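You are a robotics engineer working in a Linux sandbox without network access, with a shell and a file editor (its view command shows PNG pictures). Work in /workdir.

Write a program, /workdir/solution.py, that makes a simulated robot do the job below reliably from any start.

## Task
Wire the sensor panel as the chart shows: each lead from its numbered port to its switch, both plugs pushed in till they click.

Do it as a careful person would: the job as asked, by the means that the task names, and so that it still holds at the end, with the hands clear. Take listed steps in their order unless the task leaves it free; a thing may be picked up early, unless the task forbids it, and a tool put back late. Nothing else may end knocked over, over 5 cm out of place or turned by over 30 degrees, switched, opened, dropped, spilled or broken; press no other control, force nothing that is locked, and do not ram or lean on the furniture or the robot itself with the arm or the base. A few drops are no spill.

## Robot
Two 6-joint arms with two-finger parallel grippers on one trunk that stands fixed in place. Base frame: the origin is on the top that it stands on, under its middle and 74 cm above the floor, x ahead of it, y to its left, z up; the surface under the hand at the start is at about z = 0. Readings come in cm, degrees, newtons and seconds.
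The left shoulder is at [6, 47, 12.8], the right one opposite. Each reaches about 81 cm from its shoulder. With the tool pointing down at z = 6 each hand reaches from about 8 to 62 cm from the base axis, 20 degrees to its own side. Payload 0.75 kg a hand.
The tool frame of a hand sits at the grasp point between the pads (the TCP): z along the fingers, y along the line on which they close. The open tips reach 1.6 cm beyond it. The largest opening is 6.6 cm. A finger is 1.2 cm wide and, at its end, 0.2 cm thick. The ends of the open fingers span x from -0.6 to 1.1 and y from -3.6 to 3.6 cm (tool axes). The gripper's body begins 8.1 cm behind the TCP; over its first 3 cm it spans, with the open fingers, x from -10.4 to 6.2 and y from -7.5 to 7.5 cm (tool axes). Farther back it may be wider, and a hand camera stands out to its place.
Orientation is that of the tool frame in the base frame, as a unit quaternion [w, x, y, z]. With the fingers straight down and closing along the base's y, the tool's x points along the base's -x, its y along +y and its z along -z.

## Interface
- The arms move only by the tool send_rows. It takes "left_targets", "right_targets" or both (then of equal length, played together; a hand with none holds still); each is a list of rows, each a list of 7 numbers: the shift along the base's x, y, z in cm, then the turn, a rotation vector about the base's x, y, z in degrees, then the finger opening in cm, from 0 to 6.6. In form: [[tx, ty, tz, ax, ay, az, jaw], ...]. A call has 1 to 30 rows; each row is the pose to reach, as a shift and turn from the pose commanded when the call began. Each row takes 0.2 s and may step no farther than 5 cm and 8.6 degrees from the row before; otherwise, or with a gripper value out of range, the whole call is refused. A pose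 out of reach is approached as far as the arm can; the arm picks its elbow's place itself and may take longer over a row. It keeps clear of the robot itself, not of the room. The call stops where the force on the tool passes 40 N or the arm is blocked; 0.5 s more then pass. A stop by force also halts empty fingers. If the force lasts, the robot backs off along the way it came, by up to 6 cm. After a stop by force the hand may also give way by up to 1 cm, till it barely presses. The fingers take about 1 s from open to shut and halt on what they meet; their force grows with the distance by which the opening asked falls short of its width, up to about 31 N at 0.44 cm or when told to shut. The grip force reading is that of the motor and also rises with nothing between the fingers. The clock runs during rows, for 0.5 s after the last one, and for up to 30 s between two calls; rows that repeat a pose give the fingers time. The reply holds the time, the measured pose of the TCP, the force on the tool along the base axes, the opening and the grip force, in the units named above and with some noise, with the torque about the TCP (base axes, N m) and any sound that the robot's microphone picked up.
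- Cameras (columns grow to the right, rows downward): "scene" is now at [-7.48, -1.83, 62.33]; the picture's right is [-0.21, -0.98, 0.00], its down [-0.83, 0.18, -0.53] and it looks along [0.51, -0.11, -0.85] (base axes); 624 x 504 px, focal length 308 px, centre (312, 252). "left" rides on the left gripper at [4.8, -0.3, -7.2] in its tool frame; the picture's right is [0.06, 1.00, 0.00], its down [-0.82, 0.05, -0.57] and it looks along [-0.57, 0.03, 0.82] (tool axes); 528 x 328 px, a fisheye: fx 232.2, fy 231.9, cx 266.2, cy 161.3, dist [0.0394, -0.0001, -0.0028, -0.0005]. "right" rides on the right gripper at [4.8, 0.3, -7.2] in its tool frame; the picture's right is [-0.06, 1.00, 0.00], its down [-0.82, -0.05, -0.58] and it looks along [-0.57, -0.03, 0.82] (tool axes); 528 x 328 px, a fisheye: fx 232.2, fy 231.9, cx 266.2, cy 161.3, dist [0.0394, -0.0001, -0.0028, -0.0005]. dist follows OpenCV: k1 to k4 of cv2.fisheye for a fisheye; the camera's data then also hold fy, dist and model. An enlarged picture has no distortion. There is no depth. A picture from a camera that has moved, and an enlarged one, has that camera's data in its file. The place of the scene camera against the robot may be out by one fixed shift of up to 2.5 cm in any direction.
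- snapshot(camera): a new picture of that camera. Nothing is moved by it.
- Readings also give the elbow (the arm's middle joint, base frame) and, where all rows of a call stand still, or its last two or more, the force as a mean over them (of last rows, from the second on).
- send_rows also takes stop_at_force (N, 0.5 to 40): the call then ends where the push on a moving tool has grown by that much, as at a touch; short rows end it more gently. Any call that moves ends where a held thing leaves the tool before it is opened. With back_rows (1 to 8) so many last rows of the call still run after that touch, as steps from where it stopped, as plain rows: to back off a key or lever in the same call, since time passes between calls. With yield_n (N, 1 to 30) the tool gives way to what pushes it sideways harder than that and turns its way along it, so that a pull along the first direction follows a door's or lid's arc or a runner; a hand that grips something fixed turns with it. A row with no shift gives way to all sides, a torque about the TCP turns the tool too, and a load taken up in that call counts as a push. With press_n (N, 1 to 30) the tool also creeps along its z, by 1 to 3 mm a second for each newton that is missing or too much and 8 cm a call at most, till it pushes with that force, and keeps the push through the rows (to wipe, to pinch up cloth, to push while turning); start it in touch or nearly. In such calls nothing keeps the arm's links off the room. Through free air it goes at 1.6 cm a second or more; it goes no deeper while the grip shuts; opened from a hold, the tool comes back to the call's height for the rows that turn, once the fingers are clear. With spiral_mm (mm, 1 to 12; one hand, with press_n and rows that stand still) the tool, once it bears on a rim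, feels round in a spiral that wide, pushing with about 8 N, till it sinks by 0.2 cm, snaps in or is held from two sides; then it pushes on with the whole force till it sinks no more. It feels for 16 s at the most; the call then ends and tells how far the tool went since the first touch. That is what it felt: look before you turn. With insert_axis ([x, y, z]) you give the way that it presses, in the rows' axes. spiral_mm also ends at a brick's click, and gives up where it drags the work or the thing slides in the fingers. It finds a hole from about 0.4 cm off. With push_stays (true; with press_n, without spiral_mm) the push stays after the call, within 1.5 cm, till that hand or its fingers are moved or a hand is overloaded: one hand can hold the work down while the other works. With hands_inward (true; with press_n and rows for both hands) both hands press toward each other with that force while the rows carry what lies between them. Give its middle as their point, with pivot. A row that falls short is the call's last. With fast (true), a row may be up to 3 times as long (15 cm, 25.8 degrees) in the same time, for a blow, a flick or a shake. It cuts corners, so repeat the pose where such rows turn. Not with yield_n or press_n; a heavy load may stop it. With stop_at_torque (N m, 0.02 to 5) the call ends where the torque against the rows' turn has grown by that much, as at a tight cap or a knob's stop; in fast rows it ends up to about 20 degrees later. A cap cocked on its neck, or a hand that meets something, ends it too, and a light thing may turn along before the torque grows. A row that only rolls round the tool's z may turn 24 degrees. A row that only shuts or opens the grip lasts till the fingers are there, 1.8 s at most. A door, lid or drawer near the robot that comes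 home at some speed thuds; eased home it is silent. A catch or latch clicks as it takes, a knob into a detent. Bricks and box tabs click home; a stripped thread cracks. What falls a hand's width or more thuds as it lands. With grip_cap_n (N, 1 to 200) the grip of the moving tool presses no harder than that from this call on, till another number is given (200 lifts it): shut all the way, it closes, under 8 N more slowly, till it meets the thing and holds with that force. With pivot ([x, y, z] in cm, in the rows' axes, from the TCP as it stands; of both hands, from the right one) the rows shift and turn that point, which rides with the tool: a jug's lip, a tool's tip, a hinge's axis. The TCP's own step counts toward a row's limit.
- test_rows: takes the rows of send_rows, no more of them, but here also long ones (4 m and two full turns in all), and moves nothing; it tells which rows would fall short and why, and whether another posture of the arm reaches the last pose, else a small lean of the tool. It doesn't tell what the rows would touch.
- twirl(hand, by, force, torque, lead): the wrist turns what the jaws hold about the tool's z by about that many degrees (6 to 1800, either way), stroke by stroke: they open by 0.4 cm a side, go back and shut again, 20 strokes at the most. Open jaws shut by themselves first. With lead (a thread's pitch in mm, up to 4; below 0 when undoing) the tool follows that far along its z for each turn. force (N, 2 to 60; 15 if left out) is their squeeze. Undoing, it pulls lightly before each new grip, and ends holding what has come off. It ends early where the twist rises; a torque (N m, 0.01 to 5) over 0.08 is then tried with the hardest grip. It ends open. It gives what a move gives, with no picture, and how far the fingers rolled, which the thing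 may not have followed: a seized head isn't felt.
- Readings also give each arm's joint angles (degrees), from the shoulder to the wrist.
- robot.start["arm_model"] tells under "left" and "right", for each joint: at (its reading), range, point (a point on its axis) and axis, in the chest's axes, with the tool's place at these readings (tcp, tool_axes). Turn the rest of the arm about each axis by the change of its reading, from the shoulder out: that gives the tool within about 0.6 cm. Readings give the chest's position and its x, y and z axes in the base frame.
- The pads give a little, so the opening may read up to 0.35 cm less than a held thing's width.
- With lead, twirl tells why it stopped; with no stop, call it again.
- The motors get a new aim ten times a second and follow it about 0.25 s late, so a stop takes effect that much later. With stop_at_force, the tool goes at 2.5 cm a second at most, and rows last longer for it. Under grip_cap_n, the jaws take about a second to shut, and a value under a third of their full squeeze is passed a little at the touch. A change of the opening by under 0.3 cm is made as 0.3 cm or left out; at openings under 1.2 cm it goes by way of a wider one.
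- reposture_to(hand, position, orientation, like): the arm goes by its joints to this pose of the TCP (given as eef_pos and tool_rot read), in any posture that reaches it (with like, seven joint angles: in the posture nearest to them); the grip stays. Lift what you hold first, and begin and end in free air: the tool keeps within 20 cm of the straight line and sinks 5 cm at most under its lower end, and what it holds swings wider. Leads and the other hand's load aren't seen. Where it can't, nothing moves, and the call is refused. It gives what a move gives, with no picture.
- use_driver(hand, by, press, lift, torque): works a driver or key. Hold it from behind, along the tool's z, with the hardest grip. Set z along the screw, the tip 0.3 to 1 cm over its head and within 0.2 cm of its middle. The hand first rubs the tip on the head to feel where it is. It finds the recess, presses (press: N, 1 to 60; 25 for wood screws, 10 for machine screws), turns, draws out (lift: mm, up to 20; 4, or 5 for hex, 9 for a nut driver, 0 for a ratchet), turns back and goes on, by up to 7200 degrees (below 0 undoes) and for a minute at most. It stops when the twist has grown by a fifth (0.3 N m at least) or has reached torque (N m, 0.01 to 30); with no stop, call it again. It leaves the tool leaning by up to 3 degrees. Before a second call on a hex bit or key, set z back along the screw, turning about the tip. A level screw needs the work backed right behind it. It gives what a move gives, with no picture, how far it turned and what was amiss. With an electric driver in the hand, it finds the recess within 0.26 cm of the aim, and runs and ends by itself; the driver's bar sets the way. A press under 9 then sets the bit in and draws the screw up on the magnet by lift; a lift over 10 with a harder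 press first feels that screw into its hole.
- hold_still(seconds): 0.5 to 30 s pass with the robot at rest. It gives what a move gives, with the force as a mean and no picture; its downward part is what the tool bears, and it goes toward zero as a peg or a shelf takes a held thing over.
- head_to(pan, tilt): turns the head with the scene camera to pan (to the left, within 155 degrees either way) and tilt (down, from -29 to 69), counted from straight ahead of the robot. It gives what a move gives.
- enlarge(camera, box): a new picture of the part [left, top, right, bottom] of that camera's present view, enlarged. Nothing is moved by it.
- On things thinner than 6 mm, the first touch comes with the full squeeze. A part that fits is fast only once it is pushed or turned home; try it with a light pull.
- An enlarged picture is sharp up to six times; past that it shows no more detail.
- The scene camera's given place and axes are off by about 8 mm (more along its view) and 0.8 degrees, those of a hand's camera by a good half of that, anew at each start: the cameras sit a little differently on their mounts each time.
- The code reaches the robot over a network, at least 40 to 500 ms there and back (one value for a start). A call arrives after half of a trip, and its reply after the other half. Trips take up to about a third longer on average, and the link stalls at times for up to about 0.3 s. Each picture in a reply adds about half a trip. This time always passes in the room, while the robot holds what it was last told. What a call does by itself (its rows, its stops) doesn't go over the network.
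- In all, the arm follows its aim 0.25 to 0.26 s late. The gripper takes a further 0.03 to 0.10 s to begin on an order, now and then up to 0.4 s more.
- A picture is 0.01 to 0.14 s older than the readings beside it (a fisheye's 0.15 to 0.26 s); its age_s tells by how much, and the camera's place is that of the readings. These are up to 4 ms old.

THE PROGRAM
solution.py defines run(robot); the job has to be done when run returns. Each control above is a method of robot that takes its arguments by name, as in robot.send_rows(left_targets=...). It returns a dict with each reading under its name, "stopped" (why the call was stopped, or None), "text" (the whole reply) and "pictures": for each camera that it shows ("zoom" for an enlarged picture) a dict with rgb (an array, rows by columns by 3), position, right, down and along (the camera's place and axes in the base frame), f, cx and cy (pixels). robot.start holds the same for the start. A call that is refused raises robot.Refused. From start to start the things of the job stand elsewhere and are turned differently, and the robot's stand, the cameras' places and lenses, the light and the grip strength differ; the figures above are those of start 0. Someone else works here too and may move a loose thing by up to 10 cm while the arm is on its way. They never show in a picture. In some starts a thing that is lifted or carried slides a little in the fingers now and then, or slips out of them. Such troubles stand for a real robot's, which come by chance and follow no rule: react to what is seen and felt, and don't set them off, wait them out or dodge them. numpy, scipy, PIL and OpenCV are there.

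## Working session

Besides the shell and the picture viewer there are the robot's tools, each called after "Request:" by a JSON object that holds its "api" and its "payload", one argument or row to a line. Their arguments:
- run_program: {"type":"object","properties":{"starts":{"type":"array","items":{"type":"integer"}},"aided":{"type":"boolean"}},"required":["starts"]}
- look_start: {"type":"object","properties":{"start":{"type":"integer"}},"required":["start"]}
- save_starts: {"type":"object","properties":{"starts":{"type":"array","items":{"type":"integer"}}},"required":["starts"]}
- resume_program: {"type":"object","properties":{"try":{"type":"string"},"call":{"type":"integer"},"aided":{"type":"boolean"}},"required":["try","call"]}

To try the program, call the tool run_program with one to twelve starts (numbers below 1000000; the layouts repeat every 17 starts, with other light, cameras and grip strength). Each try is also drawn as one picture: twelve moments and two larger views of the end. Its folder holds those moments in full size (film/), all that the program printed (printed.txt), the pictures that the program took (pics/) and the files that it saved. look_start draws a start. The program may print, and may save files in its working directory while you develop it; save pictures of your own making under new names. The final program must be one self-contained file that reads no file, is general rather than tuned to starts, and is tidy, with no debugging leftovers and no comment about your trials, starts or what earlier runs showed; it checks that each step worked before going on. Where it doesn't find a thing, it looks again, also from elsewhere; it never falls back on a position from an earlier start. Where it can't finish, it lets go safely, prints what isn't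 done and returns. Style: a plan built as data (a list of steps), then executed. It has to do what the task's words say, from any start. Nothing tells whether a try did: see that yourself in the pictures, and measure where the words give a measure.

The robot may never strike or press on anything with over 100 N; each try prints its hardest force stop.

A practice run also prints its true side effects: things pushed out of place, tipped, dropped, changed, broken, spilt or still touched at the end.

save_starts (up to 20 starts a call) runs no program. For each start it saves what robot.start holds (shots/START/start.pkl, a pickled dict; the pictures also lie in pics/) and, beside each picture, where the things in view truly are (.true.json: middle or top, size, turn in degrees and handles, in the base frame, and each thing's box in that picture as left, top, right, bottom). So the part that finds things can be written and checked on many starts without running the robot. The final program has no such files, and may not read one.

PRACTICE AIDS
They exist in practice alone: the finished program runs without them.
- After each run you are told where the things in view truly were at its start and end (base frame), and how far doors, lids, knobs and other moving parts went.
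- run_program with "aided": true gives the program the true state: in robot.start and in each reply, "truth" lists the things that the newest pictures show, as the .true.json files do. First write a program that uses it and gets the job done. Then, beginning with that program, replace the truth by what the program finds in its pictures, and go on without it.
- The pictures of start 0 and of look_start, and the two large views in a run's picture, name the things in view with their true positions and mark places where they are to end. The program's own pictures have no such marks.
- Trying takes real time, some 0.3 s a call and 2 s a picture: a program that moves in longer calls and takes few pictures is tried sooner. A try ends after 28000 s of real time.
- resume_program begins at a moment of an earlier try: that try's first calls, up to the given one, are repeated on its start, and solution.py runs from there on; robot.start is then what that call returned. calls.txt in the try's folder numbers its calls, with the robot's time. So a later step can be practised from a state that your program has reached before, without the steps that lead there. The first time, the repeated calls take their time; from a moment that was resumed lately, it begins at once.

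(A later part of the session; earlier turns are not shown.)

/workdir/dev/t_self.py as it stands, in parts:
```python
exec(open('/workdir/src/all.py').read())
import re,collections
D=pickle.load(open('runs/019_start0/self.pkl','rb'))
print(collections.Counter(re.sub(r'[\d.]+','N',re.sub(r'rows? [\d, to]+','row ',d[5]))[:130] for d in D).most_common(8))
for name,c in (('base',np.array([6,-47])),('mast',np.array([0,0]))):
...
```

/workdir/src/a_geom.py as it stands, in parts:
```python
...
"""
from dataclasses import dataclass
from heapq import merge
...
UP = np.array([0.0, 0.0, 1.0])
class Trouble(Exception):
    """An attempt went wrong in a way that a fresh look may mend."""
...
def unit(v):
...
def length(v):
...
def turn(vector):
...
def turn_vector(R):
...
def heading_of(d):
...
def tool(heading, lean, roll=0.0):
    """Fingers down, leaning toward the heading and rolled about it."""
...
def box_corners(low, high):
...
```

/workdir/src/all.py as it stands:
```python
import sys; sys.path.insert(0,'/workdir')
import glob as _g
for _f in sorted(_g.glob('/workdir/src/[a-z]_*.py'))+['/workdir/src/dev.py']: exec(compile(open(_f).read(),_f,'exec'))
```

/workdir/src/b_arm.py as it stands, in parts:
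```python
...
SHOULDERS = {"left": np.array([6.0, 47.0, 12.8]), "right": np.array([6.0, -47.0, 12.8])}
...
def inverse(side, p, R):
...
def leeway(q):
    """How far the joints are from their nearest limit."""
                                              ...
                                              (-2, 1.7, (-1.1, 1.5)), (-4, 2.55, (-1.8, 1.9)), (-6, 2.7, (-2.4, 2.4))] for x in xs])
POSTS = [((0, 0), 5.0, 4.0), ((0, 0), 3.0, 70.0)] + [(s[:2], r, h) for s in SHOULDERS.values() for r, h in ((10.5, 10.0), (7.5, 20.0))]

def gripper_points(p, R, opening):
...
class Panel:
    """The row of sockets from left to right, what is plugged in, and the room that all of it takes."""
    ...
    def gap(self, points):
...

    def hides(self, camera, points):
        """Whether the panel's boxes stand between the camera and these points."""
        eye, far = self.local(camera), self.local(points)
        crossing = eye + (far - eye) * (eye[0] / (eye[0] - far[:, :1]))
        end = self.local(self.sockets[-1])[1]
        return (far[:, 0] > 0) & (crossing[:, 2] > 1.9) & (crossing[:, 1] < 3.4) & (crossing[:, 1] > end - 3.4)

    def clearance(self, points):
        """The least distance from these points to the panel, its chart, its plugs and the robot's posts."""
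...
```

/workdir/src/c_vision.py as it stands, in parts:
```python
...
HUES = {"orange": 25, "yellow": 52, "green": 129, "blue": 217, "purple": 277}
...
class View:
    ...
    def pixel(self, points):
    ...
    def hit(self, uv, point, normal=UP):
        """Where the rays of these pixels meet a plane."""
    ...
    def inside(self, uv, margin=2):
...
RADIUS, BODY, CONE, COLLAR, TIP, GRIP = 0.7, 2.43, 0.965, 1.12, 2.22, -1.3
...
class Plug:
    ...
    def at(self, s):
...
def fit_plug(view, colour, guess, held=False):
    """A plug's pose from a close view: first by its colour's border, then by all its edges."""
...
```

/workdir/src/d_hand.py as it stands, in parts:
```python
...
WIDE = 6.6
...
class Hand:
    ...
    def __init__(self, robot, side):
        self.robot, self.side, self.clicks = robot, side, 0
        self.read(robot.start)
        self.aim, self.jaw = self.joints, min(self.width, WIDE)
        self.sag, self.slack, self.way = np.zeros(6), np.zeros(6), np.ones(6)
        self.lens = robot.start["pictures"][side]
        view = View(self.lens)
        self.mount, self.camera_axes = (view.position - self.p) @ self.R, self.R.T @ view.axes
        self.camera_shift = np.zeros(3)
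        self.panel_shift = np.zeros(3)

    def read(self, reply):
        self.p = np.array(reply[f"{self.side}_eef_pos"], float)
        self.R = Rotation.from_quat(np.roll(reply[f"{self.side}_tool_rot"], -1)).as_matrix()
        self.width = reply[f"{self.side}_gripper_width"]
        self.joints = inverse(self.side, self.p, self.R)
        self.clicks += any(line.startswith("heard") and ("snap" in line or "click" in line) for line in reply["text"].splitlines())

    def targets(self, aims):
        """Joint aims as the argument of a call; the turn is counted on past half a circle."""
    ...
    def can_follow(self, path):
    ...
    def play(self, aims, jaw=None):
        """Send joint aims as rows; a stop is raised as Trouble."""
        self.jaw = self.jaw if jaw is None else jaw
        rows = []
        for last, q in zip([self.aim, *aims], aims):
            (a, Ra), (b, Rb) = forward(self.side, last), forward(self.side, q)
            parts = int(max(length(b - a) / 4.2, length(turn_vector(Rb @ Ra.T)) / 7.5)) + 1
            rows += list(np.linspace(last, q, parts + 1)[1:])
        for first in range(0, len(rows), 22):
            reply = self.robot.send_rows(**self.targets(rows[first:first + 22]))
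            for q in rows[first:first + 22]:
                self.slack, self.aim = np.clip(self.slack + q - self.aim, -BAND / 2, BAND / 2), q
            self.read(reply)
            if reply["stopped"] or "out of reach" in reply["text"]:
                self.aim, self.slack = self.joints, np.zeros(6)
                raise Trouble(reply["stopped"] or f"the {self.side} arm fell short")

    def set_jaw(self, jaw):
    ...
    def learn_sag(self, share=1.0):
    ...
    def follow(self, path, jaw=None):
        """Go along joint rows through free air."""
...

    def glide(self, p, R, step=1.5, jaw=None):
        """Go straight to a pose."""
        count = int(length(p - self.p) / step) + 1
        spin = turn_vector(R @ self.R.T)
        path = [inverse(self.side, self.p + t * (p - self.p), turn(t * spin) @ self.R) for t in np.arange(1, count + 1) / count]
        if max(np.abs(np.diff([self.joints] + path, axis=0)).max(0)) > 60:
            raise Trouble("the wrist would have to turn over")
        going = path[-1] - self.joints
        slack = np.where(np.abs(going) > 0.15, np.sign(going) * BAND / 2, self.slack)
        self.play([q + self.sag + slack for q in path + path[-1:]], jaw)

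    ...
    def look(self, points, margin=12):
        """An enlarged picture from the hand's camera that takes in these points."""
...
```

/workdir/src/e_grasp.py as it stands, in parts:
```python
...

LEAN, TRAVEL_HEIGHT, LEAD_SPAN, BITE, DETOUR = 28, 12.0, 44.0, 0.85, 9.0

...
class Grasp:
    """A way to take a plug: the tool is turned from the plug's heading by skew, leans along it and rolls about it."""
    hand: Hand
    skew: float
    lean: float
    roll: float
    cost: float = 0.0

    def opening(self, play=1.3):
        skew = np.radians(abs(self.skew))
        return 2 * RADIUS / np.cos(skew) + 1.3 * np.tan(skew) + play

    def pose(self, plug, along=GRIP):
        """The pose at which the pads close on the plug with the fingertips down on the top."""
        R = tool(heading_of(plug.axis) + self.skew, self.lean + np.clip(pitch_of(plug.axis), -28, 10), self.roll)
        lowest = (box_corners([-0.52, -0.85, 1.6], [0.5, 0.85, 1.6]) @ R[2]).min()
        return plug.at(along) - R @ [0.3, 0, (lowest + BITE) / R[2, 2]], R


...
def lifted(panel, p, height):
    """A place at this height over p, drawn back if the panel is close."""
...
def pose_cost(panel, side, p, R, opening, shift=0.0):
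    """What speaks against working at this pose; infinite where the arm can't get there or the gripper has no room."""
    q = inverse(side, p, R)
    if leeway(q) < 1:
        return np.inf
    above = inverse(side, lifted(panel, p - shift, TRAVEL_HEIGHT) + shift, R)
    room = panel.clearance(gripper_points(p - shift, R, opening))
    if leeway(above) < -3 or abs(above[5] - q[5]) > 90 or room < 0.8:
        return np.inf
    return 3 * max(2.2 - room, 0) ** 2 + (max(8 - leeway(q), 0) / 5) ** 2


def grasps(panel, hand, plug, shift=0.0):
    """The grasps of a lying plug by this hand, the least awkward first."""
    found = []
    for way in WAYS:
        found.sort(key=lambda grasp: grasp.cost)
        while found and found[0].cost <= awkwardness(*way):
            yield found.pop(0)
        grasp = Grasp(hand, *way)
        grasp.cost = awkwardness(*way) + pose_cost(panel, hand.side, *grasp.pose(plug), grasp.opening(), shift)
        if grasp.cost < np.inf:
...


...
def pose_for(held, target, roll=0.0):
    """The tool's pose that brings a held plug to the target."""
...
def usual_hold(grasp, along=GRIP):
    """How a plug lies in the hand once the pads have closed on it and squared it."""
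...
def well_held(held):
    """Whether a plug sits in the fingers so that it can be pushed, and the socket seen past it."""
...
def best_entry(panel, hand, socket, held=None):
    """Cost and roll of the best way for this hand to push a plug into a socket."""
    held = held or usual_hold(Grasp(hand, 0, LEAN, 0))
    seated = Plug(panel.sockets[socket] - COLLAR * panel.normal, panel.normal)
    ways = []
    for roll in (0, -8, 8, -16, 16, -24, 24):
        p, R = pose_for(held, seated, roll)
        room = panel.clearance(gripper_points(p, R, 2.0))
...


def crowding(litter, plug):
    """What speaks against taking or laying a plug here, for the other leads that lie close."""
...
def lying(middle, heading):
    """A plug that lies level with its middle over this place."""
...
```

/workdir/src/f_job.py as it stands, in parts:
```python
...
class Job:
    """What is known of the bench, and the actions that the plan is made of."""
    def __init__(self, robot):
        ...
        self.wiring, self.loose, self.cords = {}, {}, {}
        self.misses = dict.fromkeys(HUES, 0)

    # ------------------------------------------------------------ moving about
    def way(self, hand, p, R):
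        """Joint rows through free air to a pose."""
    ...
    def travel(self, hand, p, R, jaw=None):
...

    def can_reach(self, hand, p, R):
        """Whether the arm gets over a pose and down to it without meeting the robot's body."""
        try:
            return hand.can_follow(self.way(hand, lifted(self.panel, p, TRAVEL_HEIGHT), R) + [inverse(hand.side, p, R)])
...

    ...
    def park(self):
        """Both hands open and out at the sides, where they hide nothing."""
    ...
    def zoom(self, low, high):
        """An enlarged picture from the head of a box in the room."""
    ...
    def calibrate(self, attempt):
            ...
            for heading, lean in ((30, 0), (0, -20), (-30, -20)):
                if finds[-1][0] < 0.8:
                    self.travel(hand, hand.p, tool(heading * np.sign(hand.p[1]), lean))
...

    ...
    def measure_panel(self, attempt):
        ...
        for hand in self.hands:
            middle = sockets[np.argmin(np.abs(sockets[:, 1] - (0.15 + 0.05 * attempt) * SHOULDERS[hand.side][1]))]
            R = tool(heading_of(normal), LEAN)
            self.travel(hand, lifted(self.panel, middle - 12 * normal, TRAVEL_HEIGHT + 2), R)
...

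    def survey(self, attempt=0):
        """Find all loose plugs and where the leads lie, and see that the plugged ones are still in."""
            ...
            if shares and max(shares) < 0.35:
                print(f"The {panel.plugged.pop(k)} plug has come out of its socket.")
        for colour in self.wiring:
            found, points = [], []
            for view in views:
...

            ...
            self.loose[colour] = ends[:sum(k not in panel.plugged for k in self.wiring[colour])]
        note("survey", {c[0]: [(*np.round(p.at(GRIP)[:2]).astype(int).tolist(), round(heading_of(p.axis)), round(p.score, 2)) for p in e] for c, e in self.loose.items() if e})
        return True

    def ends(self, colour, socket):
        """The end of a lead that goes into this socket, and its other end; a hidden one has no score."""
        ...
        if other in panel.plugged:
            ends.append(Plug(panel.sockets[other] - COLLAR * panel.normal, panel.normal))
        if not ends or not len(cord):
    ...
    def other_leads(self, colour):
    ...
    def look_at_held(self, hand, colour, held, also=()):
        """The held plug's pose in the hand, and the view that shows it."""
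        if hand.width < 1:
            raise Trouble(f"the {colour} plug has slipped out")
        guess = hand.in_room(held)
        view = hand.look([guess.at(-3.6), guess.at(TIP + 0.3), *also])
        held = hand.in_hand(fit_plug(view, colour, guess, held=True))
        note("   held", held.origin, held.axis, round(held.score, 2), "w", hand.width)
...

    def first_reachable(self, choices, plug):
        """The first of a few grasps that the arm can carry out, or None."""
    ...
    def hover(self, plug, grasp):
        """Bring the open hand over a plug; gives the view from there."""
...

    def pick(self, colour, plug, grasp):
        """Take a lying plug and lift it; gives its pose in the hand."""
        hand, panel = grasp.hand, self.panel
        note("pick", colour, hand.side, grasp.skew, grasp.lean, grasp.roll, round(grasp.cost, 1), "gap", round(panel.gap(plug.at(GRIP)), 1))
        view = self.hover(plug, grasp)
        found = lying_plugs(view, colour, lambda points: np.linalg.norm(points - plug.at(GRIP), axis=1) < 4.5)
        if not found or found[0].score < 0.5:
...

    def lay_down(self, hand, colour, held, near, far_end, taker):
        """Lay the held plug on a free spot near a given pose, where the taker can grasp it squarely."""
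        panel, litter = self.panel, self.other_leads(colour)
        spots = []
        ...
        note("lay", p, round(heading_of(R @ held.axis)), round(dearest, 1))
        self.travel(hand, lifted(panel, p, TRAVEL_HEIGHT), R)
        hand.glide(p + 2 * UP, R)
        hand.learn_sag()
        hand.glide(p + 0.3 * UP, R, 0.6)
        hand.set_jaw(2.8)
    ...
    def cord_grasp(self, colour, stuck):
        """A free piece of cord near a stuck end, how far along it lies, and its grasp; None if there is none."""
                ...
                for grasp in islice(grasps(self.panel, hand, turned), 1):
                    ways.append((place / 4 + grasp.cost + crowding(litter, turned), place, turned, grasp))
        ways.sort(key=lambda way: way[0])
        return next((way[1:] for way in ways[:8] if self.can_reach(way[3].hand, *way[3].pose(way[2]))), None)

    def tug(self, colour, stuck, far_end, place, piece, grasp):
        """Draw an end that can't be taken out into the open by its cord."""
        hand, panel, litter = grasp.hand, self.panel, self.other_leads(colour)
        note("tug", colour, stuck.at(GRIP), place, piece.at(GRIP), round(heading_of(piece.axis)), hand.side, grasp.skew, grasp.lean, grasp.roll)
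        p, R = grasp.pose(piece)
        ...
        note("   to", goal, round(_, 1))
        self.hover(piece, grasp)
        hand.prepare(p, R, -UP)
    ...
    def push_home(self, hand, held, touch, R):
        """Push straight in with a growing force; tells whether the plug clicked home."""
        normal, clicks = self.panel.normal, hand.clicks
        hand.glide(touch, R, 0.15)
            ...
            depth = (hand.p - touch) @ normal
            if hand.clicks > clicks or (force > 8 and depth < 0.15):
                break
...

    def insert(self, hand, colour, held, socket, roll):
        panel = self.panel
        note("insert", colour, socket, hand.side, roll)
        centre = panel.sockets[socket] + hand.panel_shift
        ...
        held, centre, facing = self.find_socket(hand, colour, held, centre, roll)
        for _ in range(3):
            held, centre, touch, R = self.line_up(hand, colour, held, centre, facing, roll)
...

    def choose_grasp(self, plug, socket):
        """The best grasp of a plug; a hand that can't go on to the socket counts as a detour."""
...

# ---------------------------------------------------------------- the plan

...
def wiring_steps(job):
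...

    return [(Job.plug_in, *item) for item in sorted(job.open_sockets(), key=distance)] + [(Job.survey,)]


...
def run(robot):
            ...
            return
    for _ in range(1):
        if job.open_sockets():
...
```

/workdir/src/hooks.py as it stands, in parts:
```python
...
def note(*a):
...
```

```bash
cd /workdir && python3 - <<'EOF'
s=open('src/b_arm.py').read()
s=s.replace("((10.5, 10.0), (7.5, 20.0))","((11.3, 15.0), (7.5, 22.0))")
s=s.replace('''    def hides(self''','''    def seated(self, socket):
        """The pose of a plug that is home in a socket."""
        return Plug(self.sockets[socket] - COLLAR * self.normal, self.normal)

    def hides(self''')
open('src/b_arm.py','w').write(s)

s=open('src/d_hand.py').read()
s=s.replace("self.robot, self.side, self.clicks = robot, side, 0","self.robot, self.side, self.heard = robot, side, Counter()")
s=s.replace('''        self.clicks += any(line.startswith("heard") and ("snap" in line or "click" in line) for line in reply["text"].splitlines())
''','''        self.heard.update(re.findall("snap|pop", "".join(re.findall("^heard.*", reply["text"], re.M))))
''')
s=s.replace('''        for first in range(0, len(rows), 22):
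            reply = self.robot.send_rows(**self.targets(rows[first:first + 22]))
            for q in rows[first:first + 22]:
''','''        while rows:
            count = 30 if all(length(row[3:6]) < 170 for row in self.targets(rows[:30])[f"{self.side}_targets"]) else 22
            part, rows = rows[:count], rows[count:]
            reply = self.robot.send_rows(**self.targets(part))
            for q in part:
''')
s=s.replace('''    def glide(self''','''    def sweep(self, path):
        """Go along joint rows with a gentle start and stop, so that what hangs from the hand swings little."""
        path = np.array([self.joints, *path])
        places = (1 - np.cos(np.linspace(0, np.pi, 30)[1:])) / 2 * (len(path) - 1)
        self.follow(list(np.transpose([np.interp(places, range(len(path)), joint) for joint in path.T])))

    def glide(self''')
open('src/d_hand.py','w').write(s)

s=open('src/a_geom.py').read()
s=s.replace("from dataclasses import dataclass","import re\nfrom collections import Counter\nfrom dataclasses import dataclass")
open('src/a_geom.py','w').write(s)

s=open('src/e_grasp.py').read()
s=s.replace("LEAN, TRAVEL_HEIGHT, LEAD_SPAN, BITE, DETOUR = 28, 12.0, 44.0, 0.85, 9.0","LEAN, TRAVEL_HEIGHT, HANG_HEIGHT, LEAD_SPAN, BITE, DETOUR = 28, 12.0, 53.0, 44.0, 0.85, 9.0")
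s=s.replace('''    roll: float
    cost: float = 0.0
''','''    roll: float
    plug: Plug = None
    cost: float = 0.0
''')
s=s.replace("or room < 0.8:","or room < 0.5:")
s=s.replace("        grasp = Grasp(hand, *way)\n","        grasp = Grasp(hand, *way, plug)\n")
s=s.replace('''    seated = Plug(panel.sockets[socket] - COLLAR * panel.normal, panel.normal)
''','').replace("pose_for(held, seated, roll)","pose_for(held, panel.seated(socket), roll)")
open('src/e_grasp.py','w').write(s)

s=open('src/f_job.py').read()
s=s.replace("        self.misses = dict.fromkeys(HUES, 0)\n","        self.misses, self.unseated = Counter(), set()\n")
s=s.replace("if finds[-1][0] < 0.8:","if finds[-1][0] < 0.6:")
s=s.replace('''            middle = sockets[np.argmin(np.abs(sockets[:, 1] - (0.15 + 0.05 * attempt) * SHOULDERS[hand.side][1]))]
''','''            between = (sockets[1:] + sockets[:-1]) / 2
            middle = between[np.argmin(np.abs(between[:, 1] - (0.12 + 0.06 * attempt) * SHOULDERS[hand.side][1]))]
''')
s=s.replace('''        note("survey",''','''        if any([hand.heard.pop("pop", 0) for hand in self.hands]):
            self.check_seating()
        note("survey",''')
s=s.replace('''    def ends(self''','''    def check_seating(self, attempt=0):
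        """Look closely whether each plug that is in a socket is still all the way home."""
        self.park()
        view = None
        for socket, colour in sorted(self.panel.plugged.items()):
            home = self.panel.seated(socket)
            if view is None or not view.inside(view.pixel(home.at(np.array([-4, 1.5]))), 30).all():
                view = self.zoom(home.origin - [6, 17, 1], home.origin + [4, 2.5, 1])
            seen = fit_plug(view, colour, home)
            out = (home.origin - view.hit(view.pixel(seen.origin), home.origin)) @ home.axis
            note("  seat", socket, colour, round(out, 2), round(seen.score, 2))
            if seen.score > 0.4 and out > 0.17:
                print(f"The {colour} plug isn't home in its socket.")
                self.unseated.add(socket)
        return True

    def ends(self''')
s=s.replace("ends.append(Plug(panel.sockets[other] - COLLAR * panel.normal, panel.normal))","ends.append(panel.seated(other))")
s=s.replace('''                print(f"The {panel.plugged.pop(k)} plug has come out of its socket.")
''','''                print(f"The {panel.plugged.pop(k)} plug has come out of its socket.")
                self.unseated.discard(k)
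''')
a=s.index('    def first_reachable('); b=s.index('    def pick(')
s=s[:a]+'''    def hover(self, grasp):
        """Bring the open hand over a plug; gives the view from there."""
        hand, plug = grasp.hand, grasp.plug
        p, R = grasp.pose(plug)
        self.travel(hand, lifted(self.panel, p, max(TRAVEL_HEIGHT, p[2] + 7)), R, WIDE)
        hand.glide(lifted(self.panel, p, p[2] + 6.3), R)
        hand.learn_sag()
        return hand.look(plug.at(GRIP) + box_corners([-4.5, -4.5, 0], [4.5, 4.5, 0]))

'''+s[b:]
s=s.replace('''    def pick(self, colour, plug, grasp):
        """Take a lying plug and lift it; gives its pose in the hand."""
        hand, panel = grasp.hand, self.panel''','''    def pick(self, colour, grasp):
        """Take a plug from the top or out of a socket and lift it; gives its pose in the hand."""
        hand, plug, panel = grasp.hand, grasp.plug, self.panel''')
s=s.replace("view = self.hover(plug, grasp)","view = self.hover(grasp)").replace("self.hover(piece, grasp)","self.hover(grasp)")
s=s.replace("np.linalg.norm(points - plug.at(GRIP), axis=1) < 4.5)","np.linalg.norm(points - plug.at(GRIP), axis=1) < 4.5, plug.origin[2])")
s=s.replace('''        if hand.width < 1:
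            raise Trouble(f"the fingers missed the {colour} plug")
        if panel.gap(hand.p) < 7:
            hand.glide(lifted(panel, hand.p, hand.p[2] + 0.8), hand.R, 1)
''','''        if not 1 < hand.width < 1.45:
            hand.set_jaw(opening)
            raise Trouble(f"the fingers didn't close on the {colour} plug alone")
        if panel.gap(hand.p) < 7:
            hand.glide(lifted(panel, hand.p, max(hand.p[2], 2.6)), hand.R, 1)
''')
s=s.replace('''    def lay_down(self, hand, colour, held, near, far_end, taker):
        """Lay the held plug on a free spot near a given pose, where the taker can grasp it squarely."""
''','''    def lift_out(self, hand, p, R):
        """Lift the whole lead clear of the others, then lay it over them on the way down to a pose."""
        shoulder = SHOULDERS[hand.side]
        up = np.array([min(hand.p[0], 24), hand.p[1], 26])
        if leeway(inverse(hand.side, up, hand.R)) > 0 and hand.can_follow([inverse(hand.side, up, hand.R)]):
            hand.glide(up, hand.R, 2)
        span = np.array([18, p[1] - 30 * np.sign(shoulder[1]), 0]) - shoulder * [1, 1, 0]
        top = shoulder * [1, 1, 0] + np.clip(length(span), 38, 57) * unit(span) + HANG_HEIGHT * UP
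        turned = tool(heading_of(span), 86)
        hand.sweep(self.way(hand, top, turned))
        spin = turn_vector(R @ turned.T)
        hand.sweep([inverse(hand.side, top + (p - top) * [np.sin(a), np.sin(a), 1 - np.cos(a)], turn(spin * a * 2 / np.pi) @ turned)
                    for a in np.linspace(0, np.pi / 2, 21)[1:]])

    def lay_down(self, hand, colour, held, near, far_end, taker):
        """Lay the held plug on a free spot near a given pose, where the taker can grasp it squarely."""
''')
s=s.replace('''                    ways.append((place / 4 + grasp.cost + crowding(litter, turned), place, turned, grasp))
        ways.sort(key=lambda way: way[0])
        return next((way[1:] for way in ways[:8] if self.can_reach(way[3].hand, *way[3].pose(way[2]))), None)

    def tug(self, colour, stuck, far_end, place, piece, grasp):''','''                    ways.append((place / 4 + grasp.cost + crowding(litter, turned), place, grasp))
        ways.sort(key=lambda way: way[0])
        return next(((place, grasp) for _, place, grasp in ways[:8] if self.can_reach(grasp)), None)

    def tug(self, colour, stuck, far_end, place, grasp):''')
s=s.replace("        hand, panel, litter = grasp.hand, self.panel, self.other_leads(colour)\n","        hand, piece, panel, litter = grasp.hand, grasp.plug, self.panel, self.other_leads(colour)\n")
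s=s.replace('''    def can_reach(self, hand, p, R):
        """Whether the arm gets over a pose and down to it without meeting the robot's body."""
''','''    def can_reach(self, grasp):
        """Whether the arm gets over a plug and down to it without meeting the robot's body."""
        hand, (p, R) = grasp.hand, grasp.pose(grasp.plug)
''')
s=s.replace("normal, clicks = self.panel.normal, hand.clicks","normal, clicks = self.panel.normal, hand.heard[\"snap\"]").replace("hand.clicks > clicks",'hand.heard["snap"] > clicks')
s=s.replace('''    def insert(self, hand, colour, held, socket, roll):
        panel = self.panel
''','''    def insert(self, hand, colour, held, socket, roll, whole):
        """Carry a held plug to its socket and push it home; whole tells that its lead is to be lifted out first."""
        panel = self.panel
''')
s=s.replace('''        self.travel(hand, lifted(panel, p, TRAVEL_HEIGHT), R)
        hand.glide(p, R)
        hand.learn_sag()
        held, centre, facing''','''        (self.lift_out if whole else self.travel)(hand, lifted(panel, p, TRAVEL_HEIGHT), R)
        hand.glide(p, R)
        hand.learn_sag()
        held, centre, facing''')
a=s.index('    def choose_grasp('); b=s.index('# ---------------------------------------------------------------- the plan')
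s=s[:a]+'''    def choose_grasp(self, colour, ends, socket):
        """The best grasp of one of these ends, or None; a hand that can't go on to the socket counts as a detour."""
        def cost(grasp):
            return grasp.cost + detours[grasp.hand] + crowds[id(grasp.plug)]

        detours = {hand: min(best_entry(self.panel, hand, socket)[0], DETOUR) for hand in self.hands}
        crowds = {id(end): min(crowding(self.other_leads(colour), end), 8) for end in ends}
        choices = merge(*(grasps(self.panel, hand, end) for hand in self.hands for end in ends), key=cost)
        return next(filter(self.can_reach, islice(choices, 10)), None)

    def reseat(self, colour, socket):
        """Draw a plug that isn't home out of its socket and push it in anew."""
        panel = self.panel
        del panel.plugged[socket]
        try:
            grasp = self.choose_grasp(colour, [panel.seated(socket)], socket)
            if not grasp:
                raise Trouble(f"the {colour} plug can't be taken in its socket")
            held = self.pick(colour, grasp)
        except Trouble:
            panel.plugged[socket] = colour
            raise
        self.unseated.discard(socket)
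        self.insert(grasp.hand, colour, held, socket, best_entry(panel, grasp.hand, socket, held)[1], False)

    def plug_in(self, attempt, colour, socket):
        """Bring one end of a lead into its socket, or else to a better place to start from."""
        panel = self.panel
        self.survey(attempt // 3)
        if socket in self.unseated:
            self.reseat(colour, socket)
        if socket in panel.plugged:
            return True
        plug, other = self.ends(colour, socket)
        whole = colour not in panel.plugged.values()
        grasp = self.choose_grasp(colour, [end for end in (plug, other) if end.score], socket)
        if not grasp or self.misses[colour] > 1:
            self.misses[colour] = 0
            cord = self.cord_grasp(colour, plug)
            if cord:
                self.tug(colour, plug, other.at(GRIP), *cord)
                return False
        if not grasp:
            raise Trouble(f"the {colour} lead can't be taken where it lies")
        hand, taker = grasp.hand, min(self.hands, key=lambda hand: best_entry(panel, hand, socket))
        self.misses[colour] += 1
        held = self.pick(colour, grasp)
        cost, roll = best_entry(panel, hand, socket, held)
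        if held.score and hand.width < 1.45 and cost < DETOUR and well_held(held):
            self.misses[colour] = 0
            self.insert(hand, colour, held, socket, roll, whole)
        elif whole:
            outward = np.sign(SHOULDERS[hand.side][1])
            near = lying([panel.sockets[:, 0].mean() - 17, 21 * outward], 60 * outward)
            p, R = pose_for(held, near)
            self.lift_out(hand, lifted(panel, p, TRAVEL_HEIGHT), R)
            self.lay_down(hand, colour, held, near, lying(near.origin - [0, 36 * outward, 0], -90 * outward), hand)
        else:
            self.lay_down(hand, colour, held, plug, other, taker)
        return socket in panel.plugged

    def open_sockets(self):
        return [(colour, socket) for colour, pair in self.wiring.items() for socket in pair
                if socket not in self.panel.plugged or socket in self.unseated]


'''+s[b:]
s=s.replace("+ [(Job.survey,)]\n","+ [(Job.survey,), (Job.check_seating,)]\n")
s=s.replace("for _ in range(1):","for _ in range(3):")
open('src/f_job.py','w').write(s)
EOF
python3 build.py; python3 - <<'EOF'
exec(open('/workdir/src/all.py').read())
import types
Ls=pickle.load(open('data/layouts.pkl','rb'))
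for i in range(17):
    P=Panel(Ls[i]['P'],Ls[i]['n']); out=[]
    for k,side in ((0,'left'),(1,'left'),(7,'right'),(8,'right'),(9,'right'),(-1,'left'),(-1,'right')):
        h=types.SimpleNamespace(side=side); held=usual_hold(Grasp(h,0,28,0)); shoulder=SHOULDERS[side]; o=np.sign(shoulder[1])
        p,R=pose_for(held,Plug(P.sockets[k]-(TIP+5)*P.normal,P.normal)) if k>=0 else pose_for(held,lying([P.sockets[:,0].mean()-17,21*o],60*o)); p=lifted(P,p,12)
        span = np.array([18, p[1] - 30 * np.sign(shoulder[1]), 0]) - shoulder * [1, 1, 0]
        top = shoulder * [1, 1, 0] + np.clip(length(span), 38, 57) * unit(span) + HANG_HEIGHT * UP
        turned = tool(heading_of(span), 86); spin = turn_vector(R @ turned.T)
        Q=[(top + (p - top) * [np.sin(a), np.sin(a), 1 - np.cos(a)], turn(spin * a * 2 / np.pi) @ turned) for a in np.linspace(0, np.pi / 2, 21)]
        out.append((round(min(leeway(inverse(side,*q)) for q in Q)),round(float(min(P.clearance(gripper_points(*q,1.3)) for q in Q)),1)))
    print(i,out)
EOF
```

```text
0 [(12, 4.5), (12, 3.4), (11, 5.9), (11, 6.0), (13, 3.2), (12, 4.4), (12, 4.4)]
1 [(11, 7.0), (12, 5.3), (12, 4.0), (12, 5.0), (11, 6.2), (12, 5.1), (12, 5.1)]
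2 [(12, 4.1), (12, 3.1), (11, 6.8), (11, 5.0), (13, 2.7), (12, 4.4), (12, 4.4)]
3 [(11, 6.2), (12, 4.9), (12, 4.3), (13, 5.4), (11, 7.4), (12, 4.7), (12, 4.7)]
4 [(11, 6.0), (12, 4.8), (12, 4.4), (12, 5.5), (11, 7.9), (12, 5.1), (12, 5.1)]
5 [(11, 7.0), (12, 5.3), (12, 3.8), (12, 4.8), (11, 5.9), (12, 5.0), (12, 5.0)]
6 [(11, 7.3), (11, 6.2), (12, 3.3), (12, 4.3), (13, 5.3), (12, 4.6), (12, 4.6)]
7 [(12, 4.8), (12, 3.7), (12, 5.5), (11, 7.7), (12, 4.9), (12, 4.5), (12, 4.5)]
8 [(12, 4.2), (12, 3.3), (11, 6.1), (11, 4.2), (13, 1.5), (12, 4.0), (12, 4.0)]
9 [(11, 6.0), (12, 4.7), (12, 4.6), (12, 5.7), (11, 3.3), (12, 3.4), (12, 3.4)]
10 [(11, 6.1), (12, 4.9), (12, 4.4), (13, 5.5), (11, 7.7), (12, 5.0), (12, 5.0)]
11 [(12, 4.9), (12, 3.8), (13, 5.3), (11, 7.2), (12, 8.1), (12, 5.1), (12, 5.1)]
12 [(11, 6.0), (12, 4.7), (12, 4.5), (12, 5.5), (11, 8.0), (12, 5.0), (12, 5.0)]
13 [(13, 5.4), (12, 4.3), (12, 4.8), (11, 5.9), (11, 8.1), (12, 5.0), (12, 5.0)]
14 [(13, 5.5), (12, 4.3), (12, 4.9), (11, 6.1), (11, 3.9), (12, 3.8), (12, 3.8)]
15 [(13, 5.4), (12, 4.3), (12, 4.8), (11, 6.0), (11, 8.1), (12, 5.0), (12, 5.0)]
16 [(11, 7.3), (13, 5.3), (12, 3.9), (12, 5.0), (11, 6.2), (12, 5.0), (12, 5.0)]
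```

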